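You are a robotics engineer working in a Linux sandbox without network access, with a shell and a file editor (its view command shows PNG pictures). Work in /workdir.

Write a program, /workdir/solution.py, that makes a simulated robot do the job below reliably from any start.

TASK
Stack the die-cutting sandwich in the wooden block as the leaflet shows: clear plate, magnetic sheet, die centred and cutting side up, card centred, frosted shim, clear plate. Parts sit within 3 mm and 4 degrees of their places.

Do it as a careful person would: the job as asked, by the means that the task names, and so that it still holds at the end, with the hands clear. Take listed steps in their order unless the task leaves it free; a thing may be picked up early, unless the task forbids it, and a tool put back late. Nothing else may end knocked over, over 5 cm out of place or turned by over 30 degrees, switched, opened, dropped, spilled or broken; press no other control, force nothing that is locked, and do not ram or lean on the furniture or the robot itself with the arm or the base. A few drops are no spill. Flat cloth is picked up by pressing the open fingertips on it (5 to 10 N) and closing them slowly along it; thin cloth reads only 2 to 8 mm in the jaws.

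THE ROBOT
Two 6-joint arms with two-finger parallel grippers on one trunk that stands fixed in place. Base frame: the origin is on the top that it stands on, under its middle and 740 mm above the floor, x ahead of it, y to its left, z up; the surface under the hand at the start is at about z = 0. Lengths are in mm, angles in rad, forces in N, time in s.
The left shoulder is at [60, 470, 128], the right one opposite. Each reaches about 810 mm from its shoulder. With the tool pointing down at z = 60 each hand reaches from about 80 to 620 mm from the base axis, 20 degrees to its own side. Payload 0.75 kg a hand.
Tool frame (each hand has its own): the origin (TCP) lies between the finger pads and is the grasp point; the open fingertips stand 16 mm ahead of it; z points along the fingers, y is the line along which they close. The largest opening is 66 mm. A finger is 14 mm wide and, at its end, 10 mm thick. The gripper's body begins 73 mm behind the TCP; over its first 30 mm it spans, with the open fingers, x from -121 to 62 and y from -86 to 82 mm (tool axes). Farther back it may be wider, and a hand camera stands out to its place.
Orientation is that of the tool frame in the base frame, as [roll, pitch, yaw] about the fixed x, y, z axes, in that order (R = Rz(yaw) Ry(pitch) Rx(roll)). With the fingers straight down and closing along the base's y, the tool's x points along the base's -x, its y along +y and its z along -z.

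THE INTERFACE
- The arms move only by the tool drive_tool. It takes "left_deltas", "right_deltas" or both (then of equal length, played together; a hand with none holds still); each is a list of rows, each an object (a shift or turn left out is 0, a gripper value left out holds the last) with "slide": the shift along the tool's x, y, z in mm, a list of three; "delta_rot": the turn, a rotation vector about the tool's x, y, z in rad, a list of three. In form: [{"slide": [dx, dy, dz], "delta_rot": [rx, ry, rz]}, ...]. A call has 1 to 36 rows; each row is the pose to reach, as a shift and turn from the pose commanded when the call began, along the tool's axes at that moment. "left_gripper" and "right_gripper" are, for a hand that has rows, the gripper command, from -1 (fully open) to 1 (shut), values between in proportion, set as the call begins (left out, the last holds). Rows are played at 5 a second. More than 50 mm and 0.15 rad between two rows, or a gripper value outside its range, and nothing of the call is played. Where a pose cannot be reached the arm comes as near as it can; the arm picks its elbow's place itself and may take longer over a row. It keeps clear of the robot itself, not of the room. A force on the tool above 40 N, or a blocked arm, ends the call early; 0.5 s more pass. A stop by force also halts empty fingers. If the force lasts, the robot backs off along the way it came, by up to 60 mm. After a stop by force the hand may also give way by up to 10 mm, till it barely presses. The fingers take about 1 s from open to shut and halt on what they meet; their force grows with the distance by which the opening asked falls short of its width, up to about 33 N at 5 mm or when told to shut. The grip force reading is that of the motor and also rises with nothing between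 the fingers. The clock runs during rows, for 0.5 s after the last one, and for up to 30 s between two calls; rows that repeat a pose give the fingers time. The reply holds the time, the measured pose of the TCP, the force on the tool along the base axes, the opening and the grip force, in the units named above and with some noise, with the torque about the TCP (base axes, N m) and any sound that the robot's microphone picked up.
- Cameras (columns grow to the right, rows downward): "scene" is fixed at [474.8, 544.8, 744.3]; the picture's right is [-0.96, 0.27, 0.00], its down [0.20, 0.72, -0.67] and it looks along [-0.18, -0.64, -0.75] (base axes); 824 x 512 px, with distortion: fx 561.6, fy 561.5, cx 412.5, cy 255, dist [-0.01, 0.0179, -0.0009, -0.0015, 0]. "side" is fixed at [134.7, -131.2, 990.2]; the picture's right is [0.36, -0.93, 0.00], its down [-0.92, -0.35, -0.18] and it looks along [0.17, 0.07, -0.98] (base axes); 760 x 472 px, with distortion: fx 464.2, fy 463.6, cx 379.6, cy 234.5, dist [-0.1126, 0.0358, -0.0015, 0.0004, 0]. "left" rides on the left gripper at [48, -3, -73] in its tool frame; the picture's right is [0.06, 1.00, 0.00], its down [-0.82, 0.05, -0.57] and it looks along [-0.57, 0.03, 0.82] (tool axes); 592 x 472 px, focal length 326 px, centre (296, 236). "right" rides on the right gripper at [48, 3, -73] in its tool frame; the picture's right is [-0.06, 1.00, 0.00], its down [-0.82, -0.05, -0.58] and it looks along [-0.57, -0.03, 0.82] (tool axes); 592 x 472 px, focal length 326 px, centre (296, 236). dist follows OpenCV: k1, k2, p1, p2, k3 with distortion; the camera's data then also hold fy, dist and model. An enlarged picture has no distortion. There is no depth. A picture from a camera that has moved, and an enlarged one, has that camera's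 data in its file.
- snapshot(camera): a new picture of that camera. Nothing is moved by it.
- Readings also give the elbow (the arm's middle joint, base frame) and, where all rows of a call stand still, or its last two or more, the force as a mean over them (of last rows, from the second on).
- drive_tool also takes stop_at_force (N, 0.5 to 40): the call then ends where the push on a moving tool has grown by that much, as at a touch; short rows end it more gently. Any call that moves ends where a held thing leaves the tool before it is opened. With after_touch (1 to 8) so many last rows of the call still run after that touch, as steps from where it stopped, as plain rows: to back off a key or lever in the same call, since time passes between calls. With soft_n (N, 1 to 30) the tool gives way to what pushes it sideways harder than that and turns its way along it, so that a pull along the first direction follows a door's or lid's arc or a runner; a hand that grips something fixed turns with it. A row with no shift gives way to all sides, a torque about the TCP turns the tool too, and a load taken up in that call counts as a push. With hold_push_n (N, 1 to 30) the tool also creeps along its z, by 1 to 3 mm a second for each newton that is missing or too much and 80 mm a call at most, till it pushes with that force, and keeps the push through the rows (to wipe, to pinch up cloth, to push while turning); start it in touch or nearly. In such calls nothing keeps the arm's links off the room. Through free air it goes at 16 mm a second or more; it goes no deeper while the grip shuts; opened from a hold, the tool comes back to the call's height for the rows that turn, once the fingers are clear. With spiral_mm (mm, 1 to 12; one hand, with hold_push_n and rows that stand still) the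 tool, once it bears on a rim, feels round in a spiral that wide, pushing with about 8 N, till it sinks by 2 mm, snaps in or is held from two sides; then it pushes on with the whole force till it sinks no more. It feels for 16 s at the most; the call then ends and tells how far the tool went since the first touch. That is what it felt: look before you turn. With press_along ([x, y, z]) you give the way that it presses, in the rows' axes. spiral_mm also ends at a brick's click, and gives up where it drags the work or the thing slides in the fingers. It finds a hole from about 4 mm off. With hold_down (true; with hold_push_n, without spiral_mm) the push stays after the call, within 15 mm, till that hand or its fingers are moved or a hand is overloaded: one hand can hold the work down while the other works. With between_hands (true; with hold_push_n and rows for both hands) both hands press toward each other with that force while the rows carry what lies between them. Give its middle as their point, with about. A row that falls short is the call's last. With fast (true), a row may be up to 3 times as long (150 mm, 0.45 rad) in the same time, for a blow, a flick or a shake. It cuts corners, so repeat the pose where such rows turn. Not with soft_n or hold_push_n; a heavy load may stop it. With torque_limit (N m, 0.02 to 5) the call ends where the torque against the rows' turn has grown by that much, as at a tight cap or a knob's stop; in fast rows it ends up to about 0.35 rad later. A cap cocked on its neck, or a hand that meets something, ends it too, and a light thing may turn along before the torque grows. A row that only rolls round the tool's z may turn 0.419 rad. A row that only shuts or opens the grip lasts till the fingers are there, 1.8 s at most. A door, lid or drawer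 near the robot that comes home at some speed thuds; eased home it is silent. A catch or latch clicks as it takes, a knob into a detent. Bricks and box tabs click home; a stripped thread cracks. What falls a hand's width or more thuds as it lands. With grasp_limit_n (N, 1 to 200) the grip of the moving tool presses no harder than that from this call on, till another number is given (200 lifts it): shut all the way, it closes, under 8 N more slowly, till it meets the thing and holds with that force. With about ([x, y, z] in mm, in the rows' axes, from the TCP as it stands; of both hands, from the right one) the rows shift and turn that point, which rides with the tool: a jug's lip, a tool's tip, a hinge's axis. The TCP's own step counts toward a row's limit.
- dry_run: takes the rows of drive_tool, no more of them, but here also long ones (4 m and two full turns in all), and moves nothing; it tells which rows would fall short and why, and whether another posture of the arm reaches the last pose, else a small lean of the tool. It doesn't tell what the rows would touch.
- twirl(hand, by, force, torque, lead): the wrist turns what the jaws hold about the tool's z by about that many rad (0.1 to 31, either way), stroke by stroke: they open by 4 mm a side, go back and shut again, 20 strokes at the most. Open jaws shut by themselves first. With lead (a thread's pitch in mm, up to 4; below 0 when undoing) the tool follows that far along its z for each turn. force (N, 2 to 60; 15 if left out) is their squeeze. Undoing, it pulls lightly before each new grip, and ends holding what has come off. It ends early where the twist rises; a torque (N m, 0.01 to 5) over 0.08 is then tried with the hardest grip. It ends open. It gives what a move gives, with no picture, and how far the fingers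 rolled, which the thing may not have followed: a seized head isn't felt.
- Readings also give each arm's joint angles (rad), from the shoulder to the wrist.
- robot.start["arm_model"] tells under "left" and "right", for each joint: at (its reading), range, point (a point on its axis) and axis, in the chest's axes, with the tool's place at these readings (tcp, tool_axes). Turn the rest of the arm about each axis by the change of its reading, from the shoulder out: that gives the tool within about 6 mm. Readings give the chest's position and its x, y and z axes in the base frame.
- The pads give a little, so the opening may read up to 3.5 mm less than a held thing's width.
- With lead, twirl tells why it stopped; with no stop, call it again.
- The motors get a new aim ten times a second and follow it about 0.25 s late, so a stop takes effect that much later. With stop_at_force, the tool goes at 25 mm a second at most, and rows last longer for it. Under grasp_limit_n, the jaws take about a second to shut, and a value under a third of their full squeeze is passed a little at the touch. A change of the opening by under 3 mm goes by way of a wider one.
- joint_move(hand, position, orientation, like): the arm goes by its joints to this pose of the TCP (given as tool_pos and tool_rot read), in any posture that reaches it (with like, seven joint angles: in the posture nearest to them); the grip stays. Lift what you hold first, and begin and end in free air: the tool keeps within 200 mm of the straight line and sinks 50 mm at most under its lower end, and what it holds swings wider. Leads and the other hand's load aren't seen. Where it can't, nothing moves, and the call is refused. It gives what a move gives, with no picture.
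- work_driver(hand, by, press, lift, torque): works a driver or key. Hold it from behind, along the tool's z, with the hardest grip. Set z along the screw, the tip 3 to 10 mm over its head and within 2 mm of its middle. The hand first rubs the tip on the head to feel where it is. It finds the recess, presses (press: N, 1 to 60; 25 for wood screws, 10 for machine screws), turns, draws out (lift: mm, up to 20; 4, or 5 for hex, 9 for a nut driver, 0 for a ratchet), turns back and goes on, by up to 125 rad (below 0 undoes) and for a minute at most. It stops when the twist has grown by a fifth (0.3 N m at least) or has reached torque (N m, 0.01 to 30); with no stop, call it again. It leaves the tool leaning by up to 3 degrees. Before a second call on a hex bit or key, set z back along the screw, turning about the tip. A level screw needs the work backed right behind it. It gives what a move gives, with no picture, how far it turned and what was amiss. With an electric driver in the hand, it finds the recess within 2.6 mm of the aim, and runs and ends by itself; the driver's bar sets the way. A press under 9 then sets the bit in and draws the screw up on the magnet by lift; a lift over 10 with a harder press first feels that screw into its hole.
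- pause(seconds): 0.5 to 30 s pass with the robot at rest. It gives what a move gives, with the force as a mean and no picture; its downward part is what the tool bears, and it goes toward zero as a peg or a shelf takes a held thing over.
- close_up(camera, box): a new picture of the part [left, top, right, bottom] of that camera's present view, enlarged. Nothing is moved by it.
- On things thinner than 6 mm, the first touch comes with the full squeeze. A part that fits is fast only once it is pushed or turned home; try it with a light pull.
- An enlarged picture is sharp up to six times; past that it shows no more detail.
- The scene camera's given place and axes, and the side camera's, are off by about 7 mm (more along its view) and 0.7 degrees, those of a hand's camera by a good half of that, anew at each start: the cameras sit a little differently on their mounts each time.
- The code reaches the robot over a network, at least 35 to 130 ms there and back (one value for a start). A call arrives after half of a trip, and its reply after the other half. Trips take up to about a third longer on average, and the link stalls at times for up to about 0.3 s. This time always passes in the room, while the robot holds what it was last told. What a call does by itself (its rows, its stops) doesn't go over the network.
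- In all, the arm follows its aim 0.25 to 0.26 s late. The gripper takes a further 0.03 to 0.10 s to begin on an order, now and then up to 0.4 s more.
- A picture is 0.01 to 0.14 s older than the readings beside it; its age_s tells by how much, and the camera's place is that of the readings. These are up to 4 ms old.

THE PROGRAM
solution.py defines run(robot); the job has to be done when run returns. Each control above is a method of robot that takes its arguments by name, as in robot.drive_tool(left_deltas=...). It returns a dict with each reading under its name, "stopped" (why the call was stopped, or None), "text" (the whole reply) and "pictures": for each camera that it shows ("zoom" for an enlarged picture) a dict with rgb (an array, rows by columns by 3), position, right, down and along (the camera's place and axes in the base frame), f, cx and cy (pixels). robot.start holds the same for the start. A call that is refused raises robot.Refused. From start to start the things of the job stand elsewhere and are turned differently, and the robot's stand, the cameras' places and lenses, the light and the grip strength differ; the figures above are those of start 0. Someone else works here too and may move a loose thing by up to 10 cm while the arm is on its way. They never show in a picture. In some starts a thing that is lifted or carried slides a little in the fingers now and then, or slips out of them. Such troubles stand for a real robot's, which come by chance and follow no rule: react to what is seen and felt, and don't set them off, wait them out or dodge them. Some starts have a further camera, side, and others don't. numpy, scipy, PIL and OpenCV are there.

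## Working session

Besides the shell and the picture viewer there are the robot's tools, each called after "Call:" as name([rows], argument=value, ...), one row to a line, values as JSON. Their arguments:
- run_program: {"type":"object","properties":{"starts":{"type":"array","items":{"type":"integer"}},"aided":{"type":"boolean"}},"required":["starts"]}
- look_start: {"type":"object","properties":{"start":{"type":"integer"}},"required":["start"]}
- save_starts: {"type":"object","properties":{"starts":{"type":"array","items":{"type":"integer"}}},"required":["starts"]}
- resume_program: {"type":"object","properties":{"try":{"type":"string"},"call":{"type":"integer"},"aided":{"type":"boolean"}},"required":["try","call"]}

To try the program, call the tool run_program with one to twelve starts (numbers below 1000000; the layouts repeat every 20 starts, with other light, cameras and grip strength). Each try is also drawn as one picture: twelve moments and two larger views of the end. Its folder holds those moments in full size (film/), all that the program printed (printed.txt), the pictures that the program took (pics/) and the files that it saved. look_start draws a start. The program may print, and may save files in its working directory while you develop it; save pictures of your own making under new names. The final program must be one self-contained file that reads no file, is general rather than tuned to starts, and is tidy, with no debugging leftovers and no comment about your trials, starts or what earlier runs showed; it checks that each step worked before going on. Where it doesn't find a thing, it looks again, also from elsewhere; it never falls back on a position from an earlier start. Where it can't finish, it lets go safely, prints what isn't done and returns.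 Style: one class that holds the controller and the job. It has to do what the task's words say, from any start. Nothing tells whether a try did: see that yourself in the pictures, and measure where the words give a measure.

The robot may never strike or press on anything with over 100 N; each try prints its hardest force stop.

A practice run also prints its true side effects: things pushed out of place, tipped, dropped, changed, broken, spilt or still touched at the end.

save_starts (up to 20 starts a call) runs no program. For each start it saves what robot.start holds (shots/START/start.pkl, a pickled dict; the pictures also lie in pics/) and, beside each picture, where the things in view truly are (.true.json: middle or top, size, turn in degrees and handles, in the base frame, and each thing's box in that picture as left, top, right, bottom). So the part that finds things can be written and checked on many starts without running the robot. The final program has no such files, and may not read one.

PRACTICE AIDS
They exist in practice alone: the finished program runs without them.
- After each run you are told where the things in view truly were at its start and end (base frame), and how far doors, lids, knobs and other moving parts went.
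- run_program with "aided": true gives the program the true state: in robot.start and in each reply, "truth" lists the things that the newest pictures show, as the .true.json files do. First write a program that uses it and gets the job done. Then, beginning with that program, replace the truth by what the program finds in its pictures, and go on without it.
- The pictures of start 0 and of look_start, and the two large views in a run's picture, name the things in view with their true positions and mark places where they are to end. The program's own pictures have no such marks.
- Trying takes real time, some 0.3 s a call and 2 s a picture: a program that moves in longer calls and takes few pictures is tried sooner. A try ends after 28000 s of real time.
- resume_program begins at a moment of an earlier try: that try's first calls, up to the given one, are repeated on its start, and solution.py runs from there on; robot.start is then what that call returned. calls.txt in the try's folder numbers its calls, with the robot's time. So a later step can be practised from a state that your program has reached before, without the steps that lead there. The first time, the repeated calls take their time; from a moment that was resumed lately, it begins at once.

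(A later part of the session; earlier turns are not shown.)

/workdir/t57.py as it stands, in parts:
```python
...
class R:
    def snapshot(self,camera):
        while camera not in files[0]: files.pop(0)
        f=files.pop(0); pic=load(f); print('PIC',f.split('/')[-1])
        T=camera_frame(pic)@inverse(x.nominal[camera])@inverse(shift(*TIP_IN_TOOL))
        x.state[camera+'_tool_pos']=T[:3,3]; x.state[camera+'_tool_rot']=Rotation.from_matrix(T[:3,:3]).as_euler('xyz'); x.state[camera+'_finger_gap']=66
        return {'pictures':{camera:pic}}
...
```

```bash
cd /workdir; cat chk.py; ls runs/068_start907 runs/068_start907/pics | head -80; cat runs/068_start904/printed.txt; python chk.py 068
```

```text
import pickle,glob,sys,numpy as np
for f in sorted(sum((glob.glob(f'runs/{g}*/truth.pkl') for g in sys.argv[1:]),[])):
    run=f.split('/')[1]; t0,T=pickle.load(open(f,'rb'))
    last={}
    for row in T:
        things=row[3]
        blk=[t for t in things if 'block' in t['name']]
        if not blk: continue
        b=blk[0]
        for t in things:
            k=t['name'].split()[-1]
            if k in('block','board','leaflet'): continue
            if k=='plate': k+='2' if t['centre'][2]-b['centre'][2]>10 else '1' if t['centre'][2]-b['centre'][2]>3 else 'x'
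            d=np.array(t['centre'])-b['centre']
            last[k]=(np.hypot(*d[:2]),abs((t['yaw']-b['yaw']+(30 if k=='die' else 90))%(60 if k=='die' else 180)-(30 if k=='die' else 90)),d[2])
    tr=open(f'runs/{run}/trace.txt').read()
    print(run[4:],'%4.0fs'%T[-1][2] if T[-1][2] else '', *['%s %.1f/%d'%(k,*last[k][:2]) for k in('plate1','sheet','die','panel','shim','plate2') if k in last],'troubles',tr.count('TROUBLE'),tr.strip().split('\n')[-1][:40])
runs/068_start907:
calls.txt
film
film.png
pics
printed.txt
solution.py

runs/068_start907/pics:
000_left.json
000_left.png
000_right.json
000_right.png
000_scene.json
000_scene.png
000_side.json
000_side.png
001_zoom.json
001_zoom.png
005_left.json
005_left.png
009_right.json
009_right.png
012_right.json
012_right.png
014_right.json
014_right.png
017_right.json
017_right.png
021_right.json
021_right.png
034_right.json
034_right.png
038_right.json
038_right.png
039_zoom.json
039_zoom.png
049_right.json
049_right.png
050_zoom.json
050_zoom.png
061_right.json
061_right.png
063_right.json
063_right.png
066_right.json
066_right.png
068_right.json
068_right.png
080_right.json
080_right.png
085_right.json
085_right.png
086_zoom.json
086_zoom.png
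092_right.json
092_right.png
093_zoom.json
093_zoom.png
103_right.json
103_right.png
109_left.json
109_left.png
111_left.json
111_left.png
115_left.json
115_left.png
127_left.json
127_left.png
131_left.json
131_left.png
135_left.json
135_left.png
146_left.json
146_left.png
149_left.json
149_left.png
151_left.json
151_left.png
162_left.json
A step failed: the fingers missed the die
A step failed: the left arm was stopped: stopped in row 16 (left hand): the held thing left the tool; the commanded pose is now the measured one
A step failed: the left arm was stopped: stopped in row 9 (left hand): the held thing left the tool; the commanded pose is now the measured one
```

View /workdir/runs/068_start904/film.png

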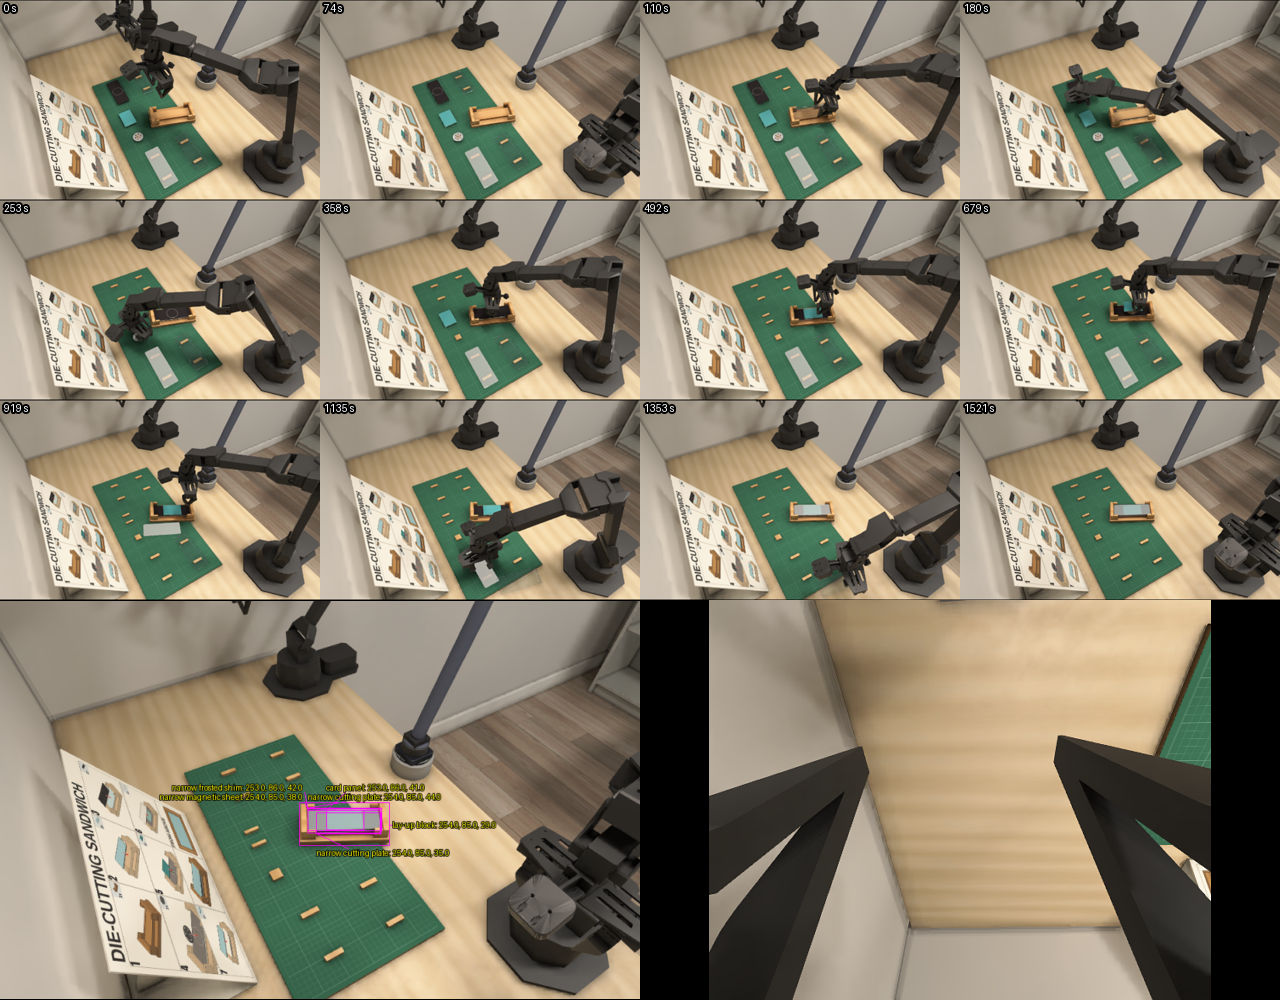

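View /workdir/runs/068_start907/film.png

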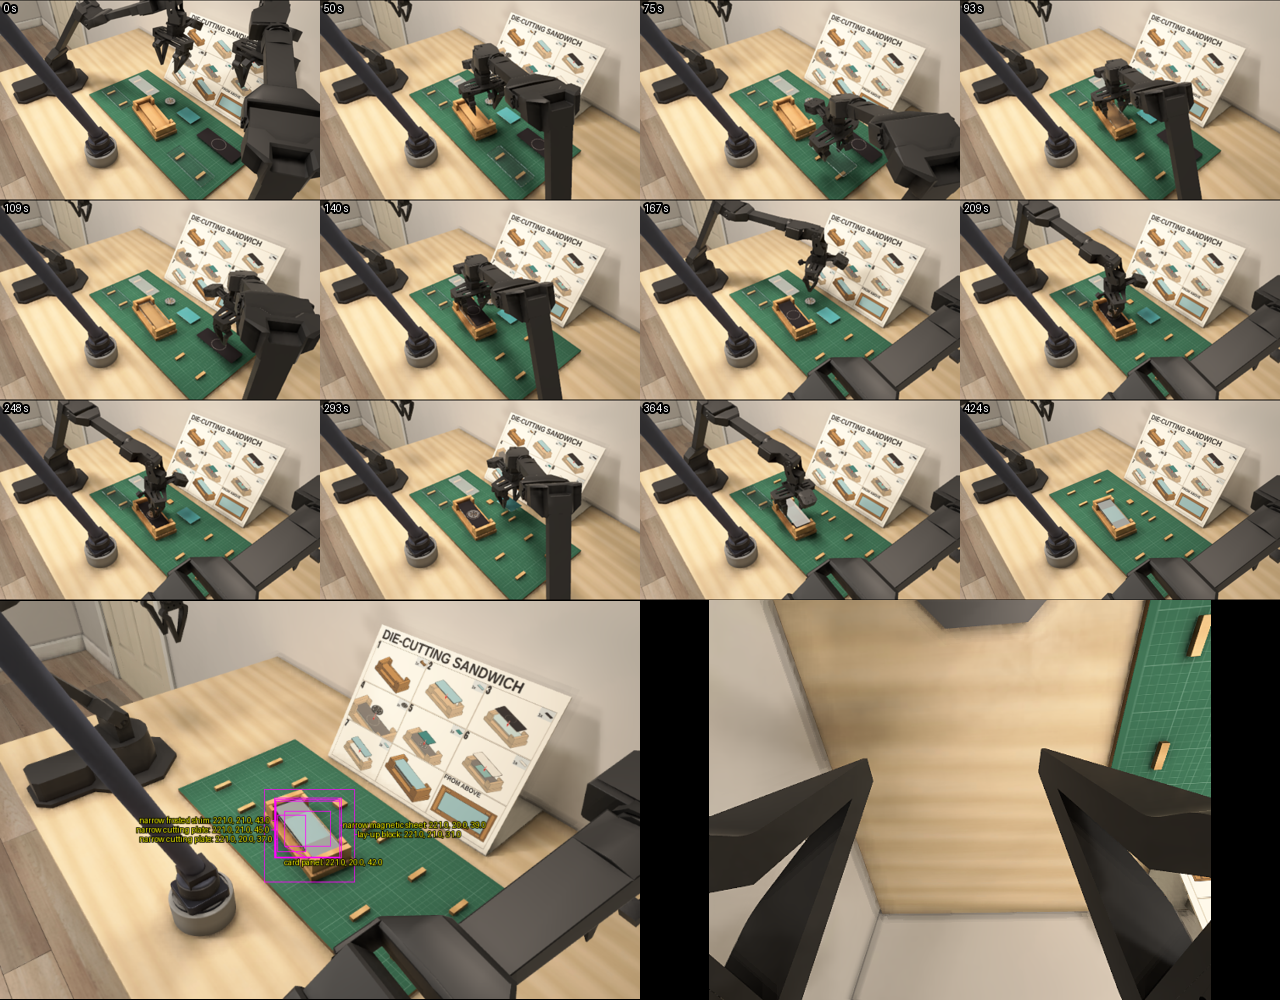

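```bash
cd /workdir && cat mm.py; for r in 907 909; do echo == $r; ls runs/068_start$r/pics/*.png | xargs -n1 basename | tr '\n' ' '; echo; done; grep -nE "stopped|left the tool" runs/068_start904/calls.txt | cut -c1-220; head -5 runs/068_start904/calls.txt | cut -c1-200; ls runs/068_start904/pics/*.png | xargs -n1 basename | tr '\n' ' '
```

```text
import sys,glob,cv2,numpy as np
run=sys.argv[1]; ims=[]
for k in sys.argv[2:]:
    f=glob.glob(f'runs/{run}/pics/{int(k):03d}_*.png')[0]; im=cv2.resize(cv2.imread(f),(592,472)); cv2.putText(im,k,(5,20),0,0.7,(0,255,255),2); ims.append(im)
while len(ims)%3: ims.append(ims[0]*0)
cv2.imwrite('tmp/j1.png',np.vstack([np.hstack(ims[i:i+3]) for i in range(0,len(ims),3)]))
== 907
000_left.png 000_right.png 000_scene.png 000_side.png 001_zoom.png 005_left.png 009_right.png 012_right.png 014_right.png 017_right.png 021_right.png 034_right.png 038_right.png 039_zoom.png 049_right.png 050_zoom.png 061_right.png 063_right.png 066_right.png 068_right.png 080_right.png 085_right.png 086_zoom.png 092_right.png 093_zoom.png 103_right.png 109_left.png 111_left.png 115_left.png 127_left.png 131_left.png 135_left.png 146_left.png 149_left.png 151_left.png 162_left.png 167_left.png 177_left.png 180_left.png 184_right.png 187_right.png 189_right.png 200_right.png 204_right.png 209_right.png 219_right.png 224_left.png 226_left.png 228_left.png 240_left.png 242_left.png 243_zoom.png 246_left.png 247_zoom.png 258_left.png 260_left.png 262_left.png 264_left.png 275_left.png 277_left.png 278_zoom.png 281_left.png 282_zoom.png 291_left.png 292_zoom.png 
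== 909
000_left.png 000_right.png 000_scene.png 000_side.png 001_zoom.png 005_left.png 009_right.png 012_right.png 015_right.png 017_right.png 021_right.png 035_right.png 041_right.png 042_zoom.png 052_right.png 053_zoom.png 061_right.png 064_right.png 066_right.png 070_right.png 084_right.png 087_right.png 088_zoom.png 092_right.png 093_zoom.png 103_right.png 108_left.png 110_left.png 113_left.png 124_left.png 127_left.png 131_left.png 141_left.png 144_left.png 148_left.png 159_left.png 165_left.png 172_left.png 178_left.png 187_left.png 189_left.png 191_left.png 193_left.png 197_left.png 212_left.png 216_left.png 222_left.png 231_left.png 233_left.png 236_left.png 238_left.png 250_left.png 252_left.png 253_zoom.png 256_left.png 257_zoom.png 267_left.png 270_left.png 272_left.png 274_left.png 285_left.png 287_left.png 288_zoom.png 291_left.png 292_zoom.png 298_left.png 300_left.png 301_zoom.png 304_left.png 305_zoom.png 315_left.png 316_zoom.png 
1 0.4 s close_up
2 4.2 s drive_tool
3 8.8 s drive_tool
4 8.9 s snapshot
5 14.1 s drive_tool
000_left.png 000_right.png 000_scene.png 000_side.png 001_zoom.png 005_left.png 009_right.png 013_left.png 019_right.png 025_left.png 029_left.png 043_left.png 045_left.png 046_zoom.png 055_left.png 056_zoom.png 063_left.png 066_left.png 067_zoom.png 075_left.png 076_zoom.png 087_left.png 093_right.png 098_left.png 100_left.png 111_left.png 114_left.png 115_zoom.png 119_left.png 122_left.png 125_left.png 126_zoom.png 130_left.png 131_zoom.png 141_left.png 143_left.png 146_left.png 148_left.png 159_left.png 161_left.png 168_left.png 178_left.png 180_left.png 182_left.png 194_left.png 196_left.png 198_left.png 200_left.png 212_left.png 219_left.png 225_left.png 230_left.png 241_left.png 243_left.png 245_left.png 247_left.png 259_left.png 266_left.png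 273_left.png 276_left.png 287_left.png 289_left.png 291_left.png 293_left.png 295_left.png 306_left.png 308_left.png 312_left.png 320_left.png 323_left.png 333_left.png 336_left.png 338_left.png 349_left.png 364_left.png 366_left.png 369_left.png 371_left.png 373_left.png 383_left.png 386_left.png 389_left.png 391_left.png 397_left.png 407_left.png 409_left.png 411_left.png 414_left.png 424_left.png 429_left.png 440_left.png 442_left.png 444_left.png 446_left.png 448_left.png 460_left.png 464_left.png 469_left.png 476_left.png 479_left.png 488_left.png 491_left.png 493_left.png 495_left.png 508_left.png 511_left.png 513_left.png 515_left.png 518_left.png 520_left.png 522_left.png 533_left.png 535_left.png 538_left.png 540_left.png 542_left.png 544_left.png 547_left.png 550_left.png 572_left.png 575_left.png 577_left.png 579_left.png 581_left.png 583_left.png 586_left.png 589_left.png 599_left.png 611_left.png 613_left.png 616_left.png 628_left.png 631_left.png 632_zoom.png 638_left.png 639_zoom.png 646_left.png 649_left.png 650_zoom.png 655_left.png 656_zoom.png 664_left.png 666_left.png 669_left.png 671_left.png 673_left.png 675_left.png 678_left.png 680_left.png 683_right.png 686_left.png 688_left.png 691_left.png 704_left.png 706_left.png 708_left.png 710_left.png 714_left.png 727_left.png 739_left.png 741_left.png 743_left.png 753_left.png 757_left.png 758_zoom.png 763_left.png 764_zoom.png 773_left.png 774_zoom.png 
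```

```bash
cd /workdir && python mm.py 068_start907 177 180 184 200 204 219 && cp tmp/j1.png tmp/a907.png && python mm.py 068_start909 172 178 187 189 212 216 && cp tmp/j1.png tmp/a909.png && python mm.py 068_start904 180 182 194 196 198 200 349 364 366 476 479 488 508 511 513 && cp tmp/j1.png tmp/a904.png
```

```text
(no output)
```

View /workdir/tmp/a907.png

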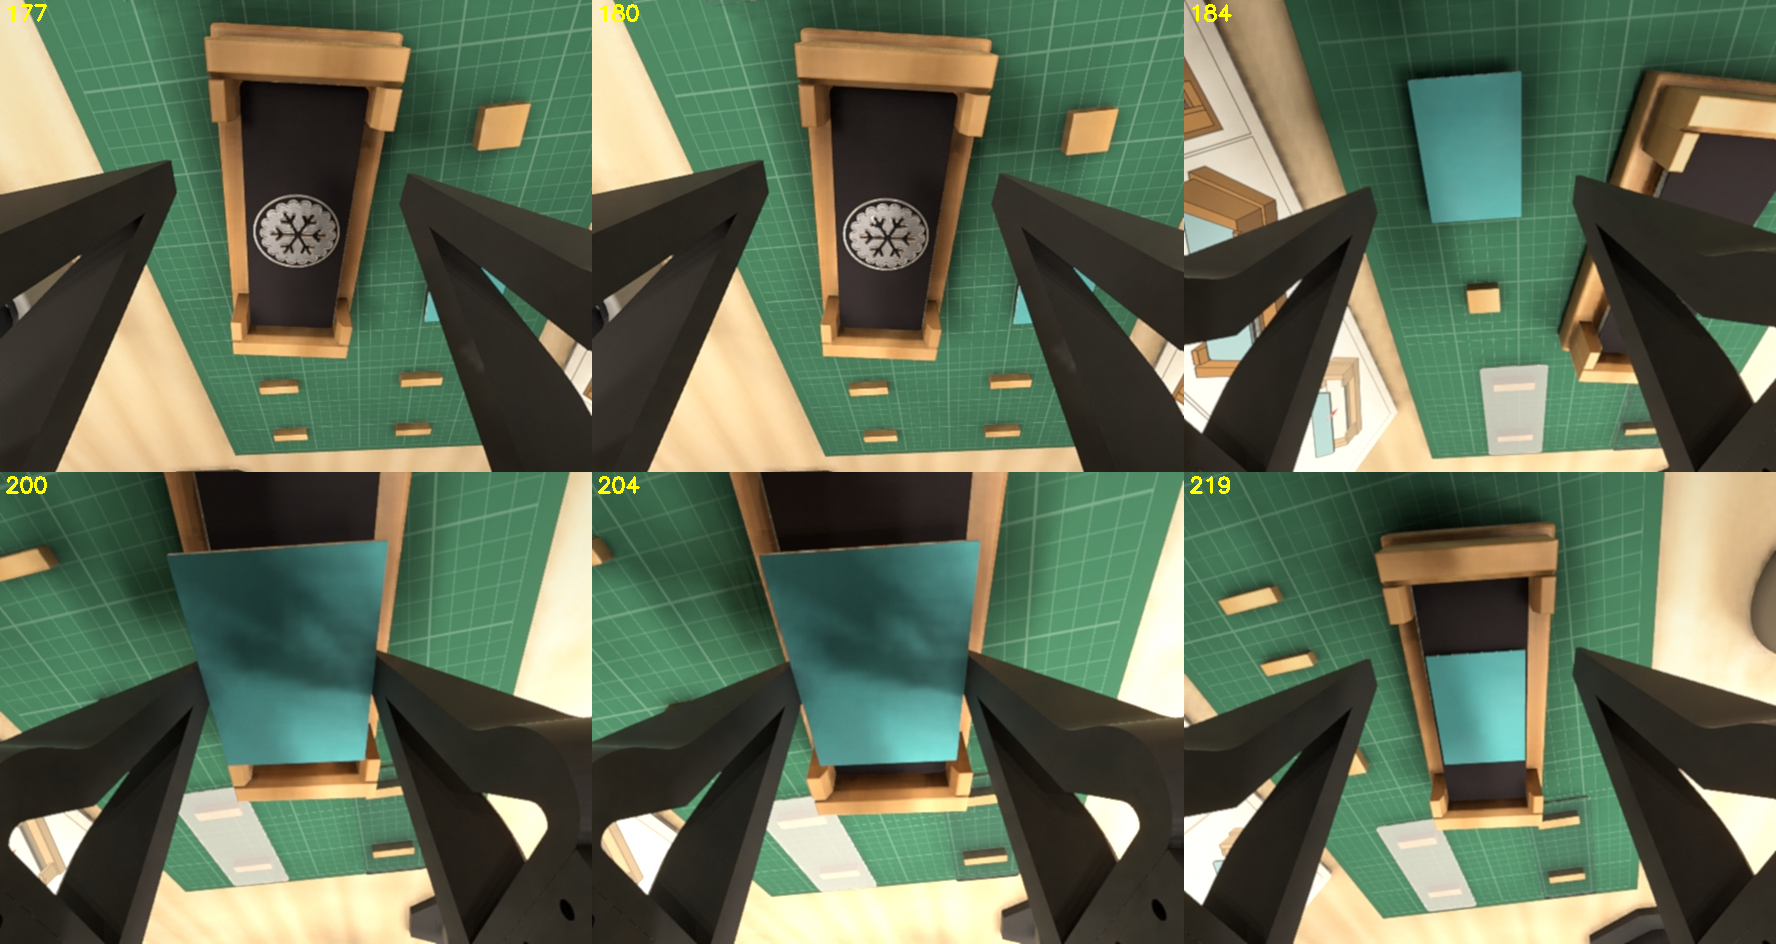

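View /workdir/tmp/a909.png

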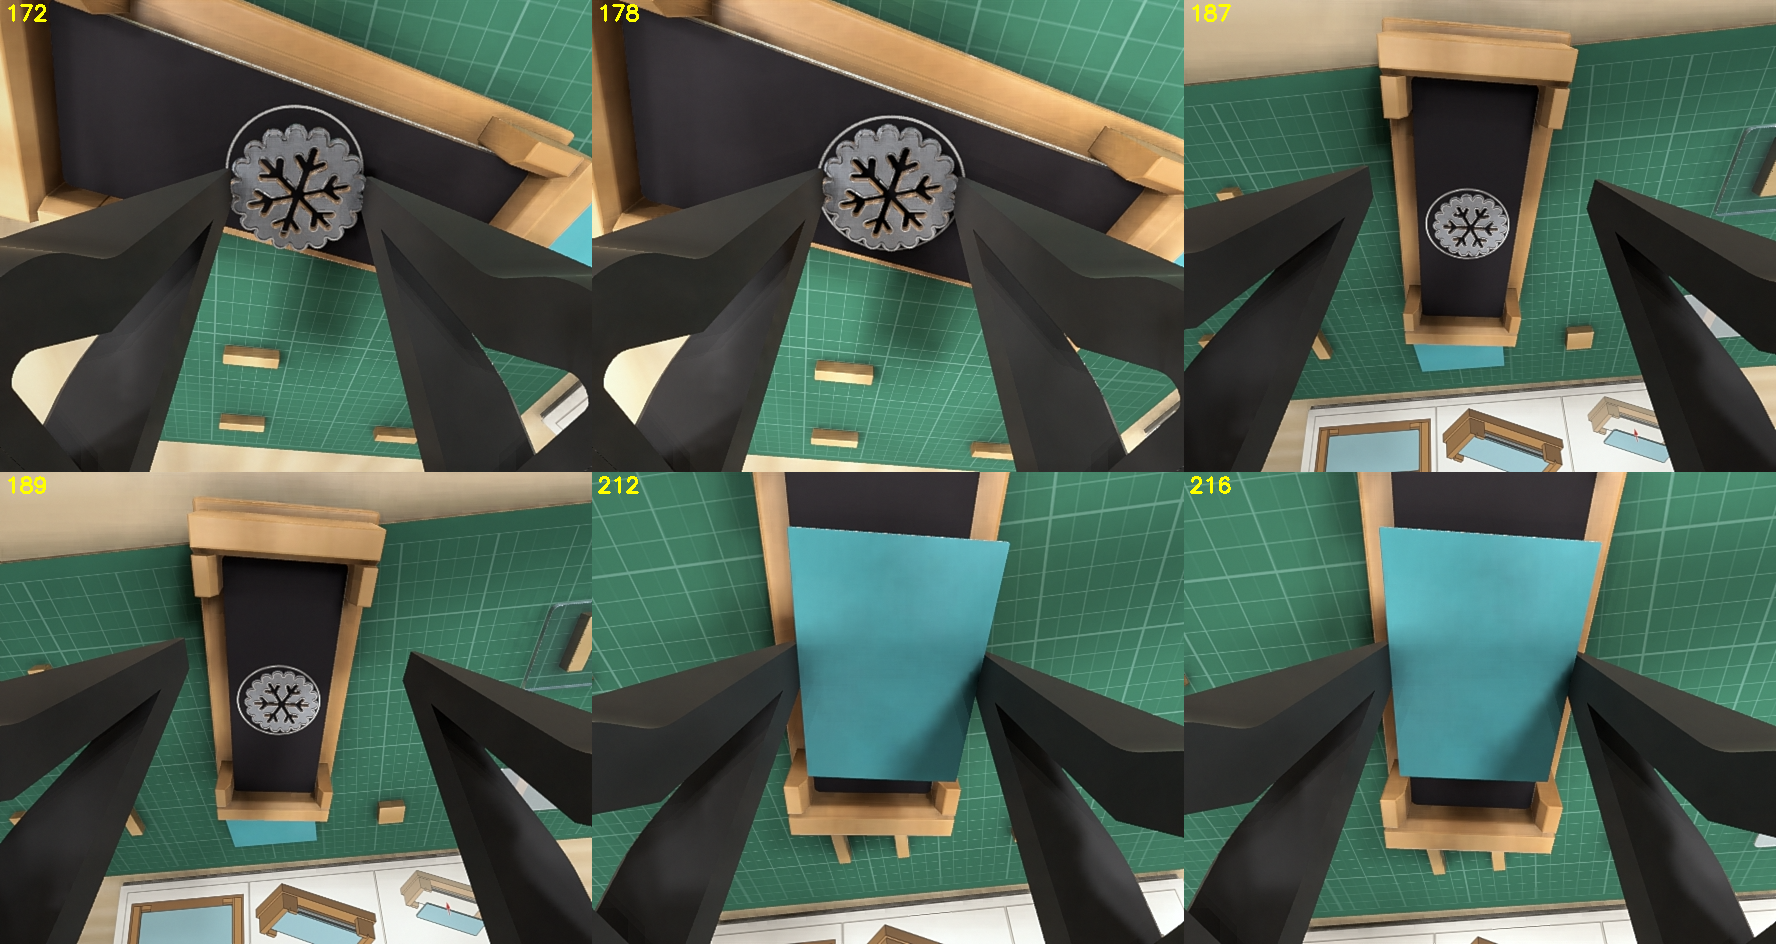

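View /workdir/tmp/a904.png

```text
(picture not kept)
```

```bash
cd /workdir && cat > measure.py <<'E'
import numpy as np
from scipy.spatial.transform import Rotation
seen = {}
def take(reply):
    for t in reply.get("truth", []):
        seen[(t["name"], round(t["centre"][2]))] = t
def run(robot):
    take(robot.start)
    for cam in ("scene", "side", "left", "right"):
        try:
            take(robot.snapshot(camera=cam))
        except Exception as e:
            pass
    block = [t for t in seen.values() if "block" in t["name"]][0]
    if not any("die" in k[0] for k in seen):
        for hand in ("left", "right"):
            for out, up in ((260, 200), (200, 230), (140, 230), (60, 230), (0, 200)):
                side = 1 if hand == "left" else -1
                try:
                    robot.joint_move(hand=hand, position=[block["centre"][0], block["centre"][1] + side * out, up], orientation=[np.pi, 0, np.pi - side * np.pi / 2])
                    take(robot.snapshot(camera=hand))
                except Exception as e:
                    print(e)
                if any("die" in k[0] for k in seen): break
            break
    for k, t in sorted(seen.items(), key=lambda kv: kv[0][1]):
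        if k[0].split()[-1] in ("board", "leaflet", "block"): continue
        d = np.array(t["centre"]) - block["centre"]
        print(k[0], "off %.2f mm" % np.hypot(*d[:2]), "turn %.1f" % ((t["yaw"] - block["yaw"] + 90) % 180 - 90), "up %.1f" % d[2])
E
cp measure.py solution.py; for r in 900 901 907 909; do tail -1 runs/068_start$r/calls.txt; done; cat resume.sh; python mm.py 068_start904 013 019 025 087 330 2>/dev/null; python mm.py 068_start904 13 25 87 544 586 589 664 666 669 671 673 675 678 680 691
```

```text
286 457.6 s drive_tool
263 436.6 s drive_tool
258 423.6 s drive_tool
282 457.3 s drive_tool
#!/bin/bash
# usage: resume.sh run call expfile
cd /workdir; cat head.py arms.py tail.py > job.py; cat geo.py vis.py job.py harness.py $3 > solution.py
python - <<P >> solution.py
import pickle
S=pickle.load(open('runs/$1/states.pkl','rb')); print('\nRESUME =',pickle.dumps(S[$2]))
P
```

View /workdir/tmp/j1.png

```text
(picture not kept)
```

Call:
resume_program(try="068_start909", call=282, aided=true)

```text
start 909: the program ran to its end; ended at 456 s after 4 calls; force stops 0; side effects: none; picture: runs/069_start909/film.png
truly, at the start (base frame, mm): lay-up block middle [201.0, 49.0, 31.0], turned 171.0 degrees; narrow cutting plate middle [195.0, 280.0, 19.0], turned -90.0 degrees; narrow magnetic sheet middle [325.0, -140.0, 18.0], turned -90.0 degrees; snowflake die middle [345.0, 130.0, 18.0], turned -90.0 degrees; card panel middle [345.0, 25.0, 18.0], turned -90.0 degrees; narrow frosted shim middle [325.0, 280.0, 18.0], turned -90.0 degrees; narrow cutting plate middle [195.0, -140.0, 19.0], turned -90.0 degrees; sandwich leaflet middle [538.0, 56.0, 133.0], turned -89.0 degrees; green project board middle [270.0, 70.0,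 9.0], turned -90.0 degrees
truly, at the end (base frame, mm): lay-up block middle [201.0, 48.0, 31.0], turned 171.0 degrees; narrow cutting plate middle [201.0, 48.0, 45.0], turned -9.0 degrees; narrow magnetic sheet middle [200.0, 48.0, 39.0], turned 171.0 degrees; card panel middle [200.0, 50.0, 42.0], turned -9.0 degrees; narrow frosted shim middle [201.0, 48.0, 43.0], turned -9.0 degrees; narrow cutting plate middle [201.0, 49.0, 37.0], turned 172.0 degrees
narrow cutting plate off 1.00 mm turn 1.0 up 6.0
narrow magnetic sheet off 1.00 mm turn 0.0 up 8.0
snowflake die off 1.00 mm turn 0.0 up 9.0
card panel off 2.24 mm turn 0.0 up 11.0
narrow frosted shim off 0.00 mm turn 0.0 up 12.0
narrow cutting plate off 0.00 mm turn 0.0 up 14.0
```

Call:
resume_program(try="068_start907", call=258, aided=true)

```text
start 907: the program ran to its end; ended at 421 s after 4 calls; force stops 0; side effects: none; picture: runs/070_start907/film.png
truly, at the start (base frame, mm): lay-up block middle [221.0, 19.0, 31.0], turned -99.0 degrees; narrow cutting plate middle [182.0, 209.0, 19.0], turned -90.0 degrees; narrow magnetic sheet middle [316.0, -210.0, 18.0], turned -90.0 degrees; snowflake die middle [333.0, 60.0, 18.0], turned -90.0 degrees; card panel middle [334.0, -45.0, 18.0], turned -90.0 degrees; narrow frosted shim middle [312.0, 210.0, 18.0], turned -90.0 degrees; narrow cutting plate middle [186.0, -211.0, 19.0], turned -90.0 degrees; green project board middle [259.0, 0.0, 9.0], turned -90.0 degrees; sandwich leaflet middle [535.0, 11.0, 133.0], turned -87.0 degrees
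truly, at the end (base frame, mm): lay-up block middle [218.0, 14.0, 31.0], turned -99.0 degrees; narrow cutting plate middle [219.0, 21.0, 48.0], turned -98.0 degrees; narrow magnetic sheet middle [218.0, 13.0, 39.0], turned -99.0 degrees; card panel middle [221.0, 19.0, 42.0], turned -99.0 degrees; narrow frosted shim middle [221.0, 22.0, 46.0], turned -99.0 degrees; narrow cutting plate middle [218.0, 13.0, 37.0], turned -98.0 degrees
narrow cutting plate off 1.00 mm turn 1.0 up 6.0
narrow magnetic sheet off 1.00 mm turn 0.0 up 8.0
snowflake die off 9.00 mm turn 0.0 up 9.0
card panel off 5.83 mm turn 0.0 up 11.0
narrow frosted shim off 8.54 mm turn 0.0 up 15.0
narrow cutting plate off 7.07 mm turn 1.0 up 17.0
```

Call:
resume_program(try="068_start900", call=286, aided=true)

```text
start 900: the program ran to its end; ended at 456 s after 4 calls; force stops 0; side effects: none; picture: runs/071_start900/film.png
truly, at the start (base frame, mm): lay-up block middle [299.0, -49.0, 31.0], turned -13.0 degrees; narrow cutting plate middle [288.0, 178.0, 19.0], turned -89.0 degrees; narrow magnetic sheet middle [424.0, -240.0, 18.0], turned -89.0 degrees; snowflake die middle [440.0, 31.0, 18.0], turned -89.0 degrees; card panel middle [442.0, -74.0, 18.0], turned -89.0 degrees; narrow frosted shim middle [418.0, 180.0, 18.0], turned -89.0 degrees; narrow cutting plate middle [294.0, -241.0, 19.0], turned -89.0 degrees; green project board middle [366.0, -30.0, 9.0], turned -89.0 degrees; sandwich leaflet middle [638.0, -42.0, 133.0], turned -89.0 degrees
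truly, at the end (base frame, mm): lay-up block middle [298.0, -52.0, 31.0], turned -13.0 degrees; narrow cutting plate middle [298.0, -52.0, 45.0], turned -13.0 degrees; narrow magnetic sheet middle [298.0, -52.0, 39.0], turned 167.0 degrees; card panel middle [299.0, -52.0, 42.0], turned 168.0 degrees; narrow frosted shim middle [298.0, -53.0, 43.0], turned -13.0 degrees; narrow cutting plate middle [298.0, -53.0, 37.0], turned 167.0 degrees
narrow cutting plate off 1.00 mm turn 0.0 up 6.0
narrow magnetic sheet off 0.00 mm turn 0.0 up 8.0
snowflake die off 1.00 mm turn 0.0 up 9.0
card panel off 1.00 mm turn 1.0 up 11.0
narrow frosted shim off 1.00 mm turn 0.0 up 12.0
narrow cutting plate off 0.00 mm turn 0.0 up 14.0
```

Call:
resume_program(try="068_start901", call=263, aided=true)

```text
start 901: the program ran to its end; ended at 436 s after 4 calls; force stops 0; side effects: none; picture: runs/072_start901/film.png
truly, at the start (base frame, mm): lay-up block middle [166.0, 103.0, 31.0], turned -26.0 degrees; narrow cutting plate middle [185.0, 295.0, 19.0], turned -95.0 degrees; narrow magnetic sheet middle [278.0, -135.0, 18.0], turned -95.0 degrees; snowflake die middle [322.0, 132.0, 18.0], turned -95.0 degrees; card panel middle [312.0, 28.0, 18.0], turned -95.0 degrees; narrow frosted shim middle [315.0, 283.0, 18.0], turned -95.0 degrees; narrow cutting plate middle [149.0, -124.0, 19.0], turned -95.0 degrees; green project board middle [242.0, 79.0, 9.0], turned -95.0 degrees; sandwich leaflet middle [539.0, 180.0, 133.0], turned -91.0 degrees
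truly, at the end (base frame, mm): lay-up block middle [167.0, 102.0, 31.0], turned -26.0 degrees; narrow cutting plate middle [167.0, 103.0, 45.0], turned -26.0 degrees; narrow magnetic sheet middle [168.0, 102.0, 39.0], turned -26.0 degrees; card panel middle [166.0, 102.0, 42.0], turned -26.0 degrees; narrow frosted shim middle [168.0, 101.0, 43.0], turned -26.0 degrees; narrow cutting plate middle [168.0, 103.0, 37.0], turned -26.0 degrees
narrow cutting plate off 1.41 mm turn 0.0 up 6.0
narrow magnetic sheet off 1.00 mm turn 0.0 up 8.0
snowflake die off 0.00 mm turn 0.0 up 9.0
card panel off 1.00 mm turn 0.0 up 11.0
narrow frosted shim off 1.41 mm turn 0.0 up 12.0
narrow cutting plate off 1.00 mm turn 0.0 up 14.0
```

```bash
cd /workdir && cp final_v3.py solution.py && ls -d runs/069* runs/07* 2>/dev/null
```

```text
runs/069_start909
runs/070_start907
runs/071_start900
runs/072_start901
```

```bash
cd /workdir && cmp solution.py runs/068_start900/solution.py && echo same
```

```text
same
```

Call:
run_program(starts=[910,911,912,913,914,915,916,917,918,919])

```text
start 910: the program ran to its end; ended at 510 s after 319 calls; force stops 0; side effects: none; picture: runs/073_start910/film.png
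truly, at the start (base frame, mm): lay-up block middle [225.0, 70.0, 31.0], turned -90.0 degrees; narrow cutting plate middle [195.0, 280.0, 19.0], turned -90.0 degrees; narrow magnetic sheet middle [325.0, -140.0, 18.0], turned -90.0 degrees; snowflake die middle [345.0, 130.0, 18.0], turned -90.0 degrees; card panel middle [345.0, 25.0, 18.0], turned -90.0 degrees; narrow frosted shim middle [325.0, 280.0, 18.0], turned -90.0 degrees; narrow cutting plate middle [195.0, -140.0, 19.0], turned -90.0 degrees; green project board middle [270.0, 70.0, 9.0], turned -90.0 degrees; sandwich leaflet middle [544.0, 53.0, 133.0], turned -89.0 degrees
truly, at the end (base frame, mm): lay-up block middle [225.0, 67.0, 31.0], turned -90.0 degrees; narrow cutting plate middle [224.0, 66.0, 45.0], turned -90.0 degrees; narrow magnetic sheet middle [224.0, 67.0, 39.0], turned -90.0 degrees; snowflake die middle [224.0, 68.0, 40.0], turned -90.0 degrees; card panel middle [225.0, 66.0, 42.0], turned -89.0 degrees; narrow frosted shim middle [225.0, 66.0, 43.0], turned -90.0 degrees; narrow cutting plate middle [225.0, 67.0, 37.0], turned -90.0 degrees

start 911: the program ran to its end; ended at 425 s after 273 calls; force stops 0; side effects: none; picture: runs/073_start911/film.png
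truly, at the start (base frame, mm): lay-up block middle [221.0, 73.0, 31.0], turned -92.0 degrees; narrow cutting plate middle [197.0, 284.0, 19.0], turned -92.0 degrees; narrow magnetic sheet middle [315.0, -140.0, 18.0], turned -92.0 degrees; snowflake die middle [343.0, 129.0, 18.0], turned -92.0 degrees; card panel middle [340.0, 24.0, 18.0], turned -92.0 degrees; narrow frosted shim middle [327.0, 280.0, 18.0], turned -92.0 degrees; narrow cutting plate middle [185.0, -136.0, 19.0], turned -92.0 degrees; green project board middle [266.0, 72.0, 9.0], turned -92.0 degrees; sandwich leaflet middle [541.0, 61.0, 133.0], turned -90.0 degrees
truly, at the end (base frame, mm): lay-up block middle [221.0, 73.0, 31.0], turned -92.0 degrees; narrow cutting plate middle [221.0, 74.0, 45.0], turned -92.0 degrees; narrow magnetic sheet middle [221.0, 73.0, 39.0], turned -91.0 degrees; snowflake die middle [220.0, 74.0, 40.0], turned -91.0 degrees; card panel middle [221.0, 74.0, 42.0], turned -91.0 degrees; narrow frosted shim middle [221.0, 74.0, 43.0], turned -91.0 degrees; narrow cutting plate middle [220.0, 73.0, 37.0], turned -92.0 degrees

start 912: the program ran to its end; ended at 413 s after 254 calls; force stops 0; side effects: none; picture: runs/073_start912/film.png
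truly, at the start (base frame, mm): lay-up block middle [220.0, 66.0, 31.0], turned -92.0 degrees; narrow cutting plate middle [196.0, 277.0, 19.0], turned -92.0 degrees; narrow magnetic sheet middle [314.0, -147.0, 18.0], turned -92.0 degrees; snowflake die middle [342.0, 123.0, 18.0], turned -92.0 degrees; card panel middle [339.0, 18.0, 18.0], turned -92.0 degrees; narrow frosted shim middle [326.0, 273.0, 18.0], turned -92.0 degrees; narrow cutting plate middle [185.0, -143.0, 19.0], turned -92.0 degrees; green project board middle [265.0, 65.0, 9.0], turned -92.0 degrees; sandwich leaflet middle [537.0, 70.0, 133.0], turned -90.0 degrees
truly, at the end (base frame, mm): lay-up block middle [220.0, 66.0, 31.0], turned -92.0 degrees; narrow cutting plate middle [221.0, 67.0, 45.0], turned -92.0 degrees; narrow magnetic sheet middle [221.0, 66.0, 39.0], turned -92.0 degrees; snowflake die middle [220.0, 66.0, 40.0], turned -92.0 degrees; card panel middle [221.0, 66.0, 42.0], turned -91.0 degrees; narrow frosted shim middle [220.0, 67.0, 43.0], turned -92.0 degrees; narrow cutting plate middle [221.0, 66.0, 37.0], turned -92.0 degrees
A step failed: the right arm was stopped: stopped in row 9 (right hand): the held thing left the tool; the commanded pose is now the measured one

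start 913: the program ran to its end; ended at 747 s after 339 calls; force stops 0; side effects: none; picture: runs/073_start913/film.png
truly, at the start (base frame, mm): lay-up block middle [263.0, 64.0, 31.0], turned 134.0 degrees; narrow cutting plate middle [282.0, 255.0, 19.0], turned -96.0 degrees; narrow magnetic sheet middle [368.0, -176.0, 18.0], turned -96.0 degrees; snowflake die middle [415.0, 90.0, 18.0], turned -96.0 degrees; card panel middle [405.0, -14.0, 18.0], turned -96.0 degrees; narrow frosted shim middle [411.0, 242.0, 18.0], turned -96.0 degrees; narrow cutting plate middle [238.0, -163.0, 19.0], turned -96.0 degrees; green project board middle [335.0, 38.0, 9.0], turned -96.0 degrees; sandwich leaflet middle [634.0, 21.0, 133.0], turned -89.0 degrees
truly, at the end (base frame, mm): lay-up block middle [263.0, 64.0, 31.0], turned 134.0 degrees; narrow cutting plate middle [263.0, 64.0, 45.0], turned -46.0 degrees; narrow magnetic sheet middle [263.0, 64.0, 39.0], turned -46.0 degrees; snowflake die middle [263.0, 63.0, 40.0], turned 134.0 degrees; card panel middle [262.0, 65.0, 42.0], turned -46.0 degrees; narrow frosted shim middle [262.0, 64.0, 43.0], turned -46.0 degrees; narrow cutting plate middle [263.0, 64.0, 37.0], turned -46.0 degrees
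A step failed: the left arm was stopped: stopped in row 2 (left hand): the held thing left the tool; the commanded pose is now the measured one

start 914: the program ran to its end; ended at 426 s after 275 calls; force stops 0; side effects: none; picture: runs/073_start914/film.png
truly, at the start (base frame, mm): lay-up block middle [274.0, 5.0, 31.0], turned -90.0 degrees; narrow cutting plate middle [245.0, 215.0, 19.0], turned -90.0 degrees; narrow magnetic sheet middle [372.0, -206.0, 18.0], turned -90.0 degrees; snowflake die middle [394.0, 64.0, 18.0], turned -90.0 degrees; card panel middle [394.0, -41.0, 18.0], turned -90.0 degrees; narrow frosted shim middle [375.0, 214.0, 18.0], turned -90.0 degrees; narrow cutting plate middle [242.0, -205.0, 19.0], turned -90.0 degrees; green project board middle [319.0, 4.0, 9.0], turned -90.0 degrees; sandwich leaflet middle [595.0, -21.0, 133.0], turned -90.0 degrees
truly, at the end (base frame, mm): lay-up block middle [274.0, 5.0, 31.0], turned -90.0 degrees; narrow cutting plate middle [274.0, 5.0, 45.0], turned -90.0 degrees; narrow magnetic sheet middle [273.0, 4.0, 39.0], turned -90.0 degrees; snowflake die middle [273.0, 5.0, 40.0], turned -88.0 degrees; card panel middle [274.0, 4.0, 42.0], turned -90.0 degrees; narrow frosted shim middle [274.0, 5.0, 43.0], turned -90.0 degrees; narrow cutting plate middle [274.0, 5.0, 37.0], turned -90.0 degrees

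start 915: the program ran to its end; ended at 377 s after 243 calls; force stops 0; side effects: none; picture: runs/073_start915/film.png
truly, at the start (base frame, mm): lay-up block middle [224.0, 64.0, 31.0], turned -90.0 degrees; narrow cutting plate middle [196.0, 274.0, 19.0], turned -90.0 degrees; narrow magnetic sheet middle [323.0, -147.0, 18.0], turned -90.0 degrees; snowflake die middle [345.0, 123.0, 18.0], turned -90.0 degrees; card panel middle [344.0, 18.0, 18.0], turned -90.0 degrees; narrow frosted shim middle [326.0, 273.0, 18.0], turned -90.0 degrees; narrow cutting plate middle [193.0, -146.0, 19.0], turned -90.0 degrees; green project board middle [269.0, 64.0, 9.0], turned -90.0 degrees; sandwich leaflet middle [545.0, 59.0, 133.0], turned -91.0 degrees
truly, at the end (base frame, mm): lay-up block middle [224.0, 63.0, 31.0], turned -90.0 degrees; narrow cutting plate middle [225.0, 63.0, 45.0], turned -90.0 degrees; narrow magnetic sheet middle [224.0, 62.0, 39.0], turned -90.0 degrees; snowflake die middle [224.0, 62.0, 40.0], turned -90.0 degrees; card panel middle [224.0, 64.0, 42.0], turned -90.0 degrees; narrow frosted shim middle [224.0, 63.0, 43.0], turned -90.0 degrees; narrow cutting plate middle [223.0, 63.0, 37.0], turned -90.0 degrees

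start 916: the program ran to its end; ended at 404 s after 250 calls; force stops 0; side effects: none; picture: runs/073_start916/film.png
truly, at the start (base frame, mm): lay-up block middle [220.0, 66.0, 31.0], turned -88.0 degrees; narrow cutting plate middle [183.0, 275.0, 19.0], turned -88.0 degrees; narrow magnetic sheet middle [326.0, -141.0, 18.0], turned -88.0 degrees; snowflake die middle [338.0, 129.0, 18.0], turned -88.0 degrees; card panel middle [341.0, 24.0, 18.0], turned -88.0 degrees; narrow frosted shim middle [313.0, 279.0, 18.0], turned -88.0 degrees; narrow cutting plate middle [196.0, -145.0, 19.0], turned -88.0 degrees; green project board middle [264.0, 67.0, 9.0], turned -88.0 degrees; sandwich leaflet middle [540.0, 38.0, 133.0], turned -91.0 degrees
truly, at the end (base frame, mm): lay-up block middle [166.0, 81.0, 31.0], turned -84.0 degrees; narrow cutting plate middle [166.0, 82.0, 45.0], turned -84.0 degrees; narrow magnetic sheet middle [166.0, 81.0, 39.0], turned -84.0 degrees; snowflake die middle [166.0, 82.0, 40.0], turned -84.0 degrees; card panel middle [167.0, 82.0, 42.0], turned -83.0 degrees; narrow frosted shim middle [166.0, 81.0, 43.0], turned -84.0 degrees; narrow cutting plate middle [166.0, 81.0, 37.0], turned -85.0 degrees

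start 917: the program ran to its end; ended at 676 s after 411 calls; force stops 0; side effects: none; picture: runs/073_start917/film.png
truly, at the start (base frame, mm): lay-up block middle [269.0, 40.0, 31.0], turned -81.0 degrees; narrow cutting plate middle [284.0, 230.0, 19.0], turned -91.0 degrees; narrow magnetic sheet middle [409.0, -192.0, 18.0], turned -91.0 degrees; snowflake die middle [432.0, 78.0, 18.0], turned -91.0 degrees; card panel middle [431.0, -27.0, 18.0], turned -91.0 degrees; narrow frosted shim middle [414.0, 228.0, 18.0], turned -91.0 degrees; narrow cutting plate middle [279.0, -190.0, 19.0], turned -91.0 degrees; green project board middle [356.0, 19.0, 9.0], turned -91.0 degrees; sandwich leaflet middle [641.0, 34.0, 133.0], turned -89.0 degrees
truly, at the end (base frame, mm): lay-up block middle [337.0, 25.0, 31.0], turned -83.0 degrees; narrow cutting plate middle [337.0, 25.0, 45.0], turned -83.0 degrees; narrow magnetic sheet middle [337.0, 24.0, 39.0], turned -83.0 degrees; snowflake die middle [338.0, 25.0, 40.0], turned -83.0 degrees; card panel middle [337.0, 26.0, 42.0], turned -83.0 degrees; narrow frosted shim middle [337.0, 25.0, 43.0], turned -83.0 degrees; narrow cutting plate middle [337.0, 24.0, 37.0], turned -83.0 degrees
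A step failed: the fingers missed the card

start 918: the program ran to its end; ended at 498 s after 329 calls; force stops 0; side effects: none; picture: runs/073_start918/film.png
truly, at the start (base frame, mm): lay-up block middle [225.0, 70.0, 31.0], turned -90.0 degrees; narrow cutting plate middle [195.0, 280.0, 19.0], turned -90.0 degrees; narrow magnetic sheet middle [325.0, -140.0, 18.0], turned -90.0 degrees; snowflake die middle [345.0, 130.0, 18.0], turned -90.0 degrees; card panel middle [345.0, 25.0, 18.0], turned -90.0 degrees; narrow frosted shim middle [325.0, 280.0, 18.0], turned -90.0 degrees; narrow cutting plate middle [195.0, -140.0, 19.0], turned -90.0 degrees; sandwich leaflet middle [541.0, 96.0, 133.0], turned -90.0 degrees; green project board middle [270.0, 70.0, 9.0], turned -90.0 degrees
truly, at the end (base frame, mm): lay-up block middle [225.0, 70.0, 31.0], turned -90.0 degrees; narrow cutting plate middle [225.0, 70.0, 45.0], turned -90.0 degrees; narrow magnetic sheet middle [225.0, 69.0, 39.0], turned -90.0 degrees; snowflake die middle [226.0, 70.0, 40.0], turned -90.0 degrees; card panel middle [224.0, 71.0, 42.0], turned -90.0 degrees; narrow frosted shim middle [225.0, 71.0, 43.0], turned -90.0 degrees; narrow cutting plate middle [224.0, 70.0, 37.0], turned -90.0 degrees

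start 919: the program ran to its end; ended at 363 s after 216 calls; force stops 0; side effects: none; picture: runs/073_start919/film.png
truly, at the start (base frame, mm): lay-up block middle [225.0, 38.0, 31.0], turned 76.0 degrees; narrow cutting plate middle [274.0, 256.0, 19.0], turned -90.0 degrees; narrow magnetic sheet middle [405.0, -164.0, 18.0], turned -90.0 degrees; snowflake die middle [425.0, 106.0, 18.0], turned -90.0 degrees; card panel middle [425.0, 1.0, 18.0], turned -90.0 degrees; narrow frosted shim middle [404.0, 256.0, 18.0], turned -90.0 degrees; narrow cutting plate middle [275.0, -164.0, 19.0], turned -90.0 degrees; green project board middle [350.0, 46.0, 9.0], turned -90.0 degrees; sandwich leaflet middle [632.0, 65.0, 133.0], turned -92.0 degrees
truly, at the end (base frame, mm): lay-up block middle [225.0, 38.0, 31.0], turned 76.0 degrees; narrow cutting plate middle [225.0, 37.0, 45.0], turned -104.0 degrees; narrow magnetic sheet middle [225.0, 37.0, 39.0], turned -104.0 degrees; snowflake die middle [225.0, 37.0, 40.0], turned -104.0 degrees; card panel middle [226.0, 39.0, 42.0], turned -104.0 degrees; narrow frosted shim middle [224.0, 38.0, 43.0], turned -104.0 degrees; narrow cutting plate middle [225.0, 38.0, 37.0], turned -104.0 degrees
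A step failed: the left arm was stopped: stopped in row 8 (left hand): the held thing left the tool; the commanded pose is now the measured one
```

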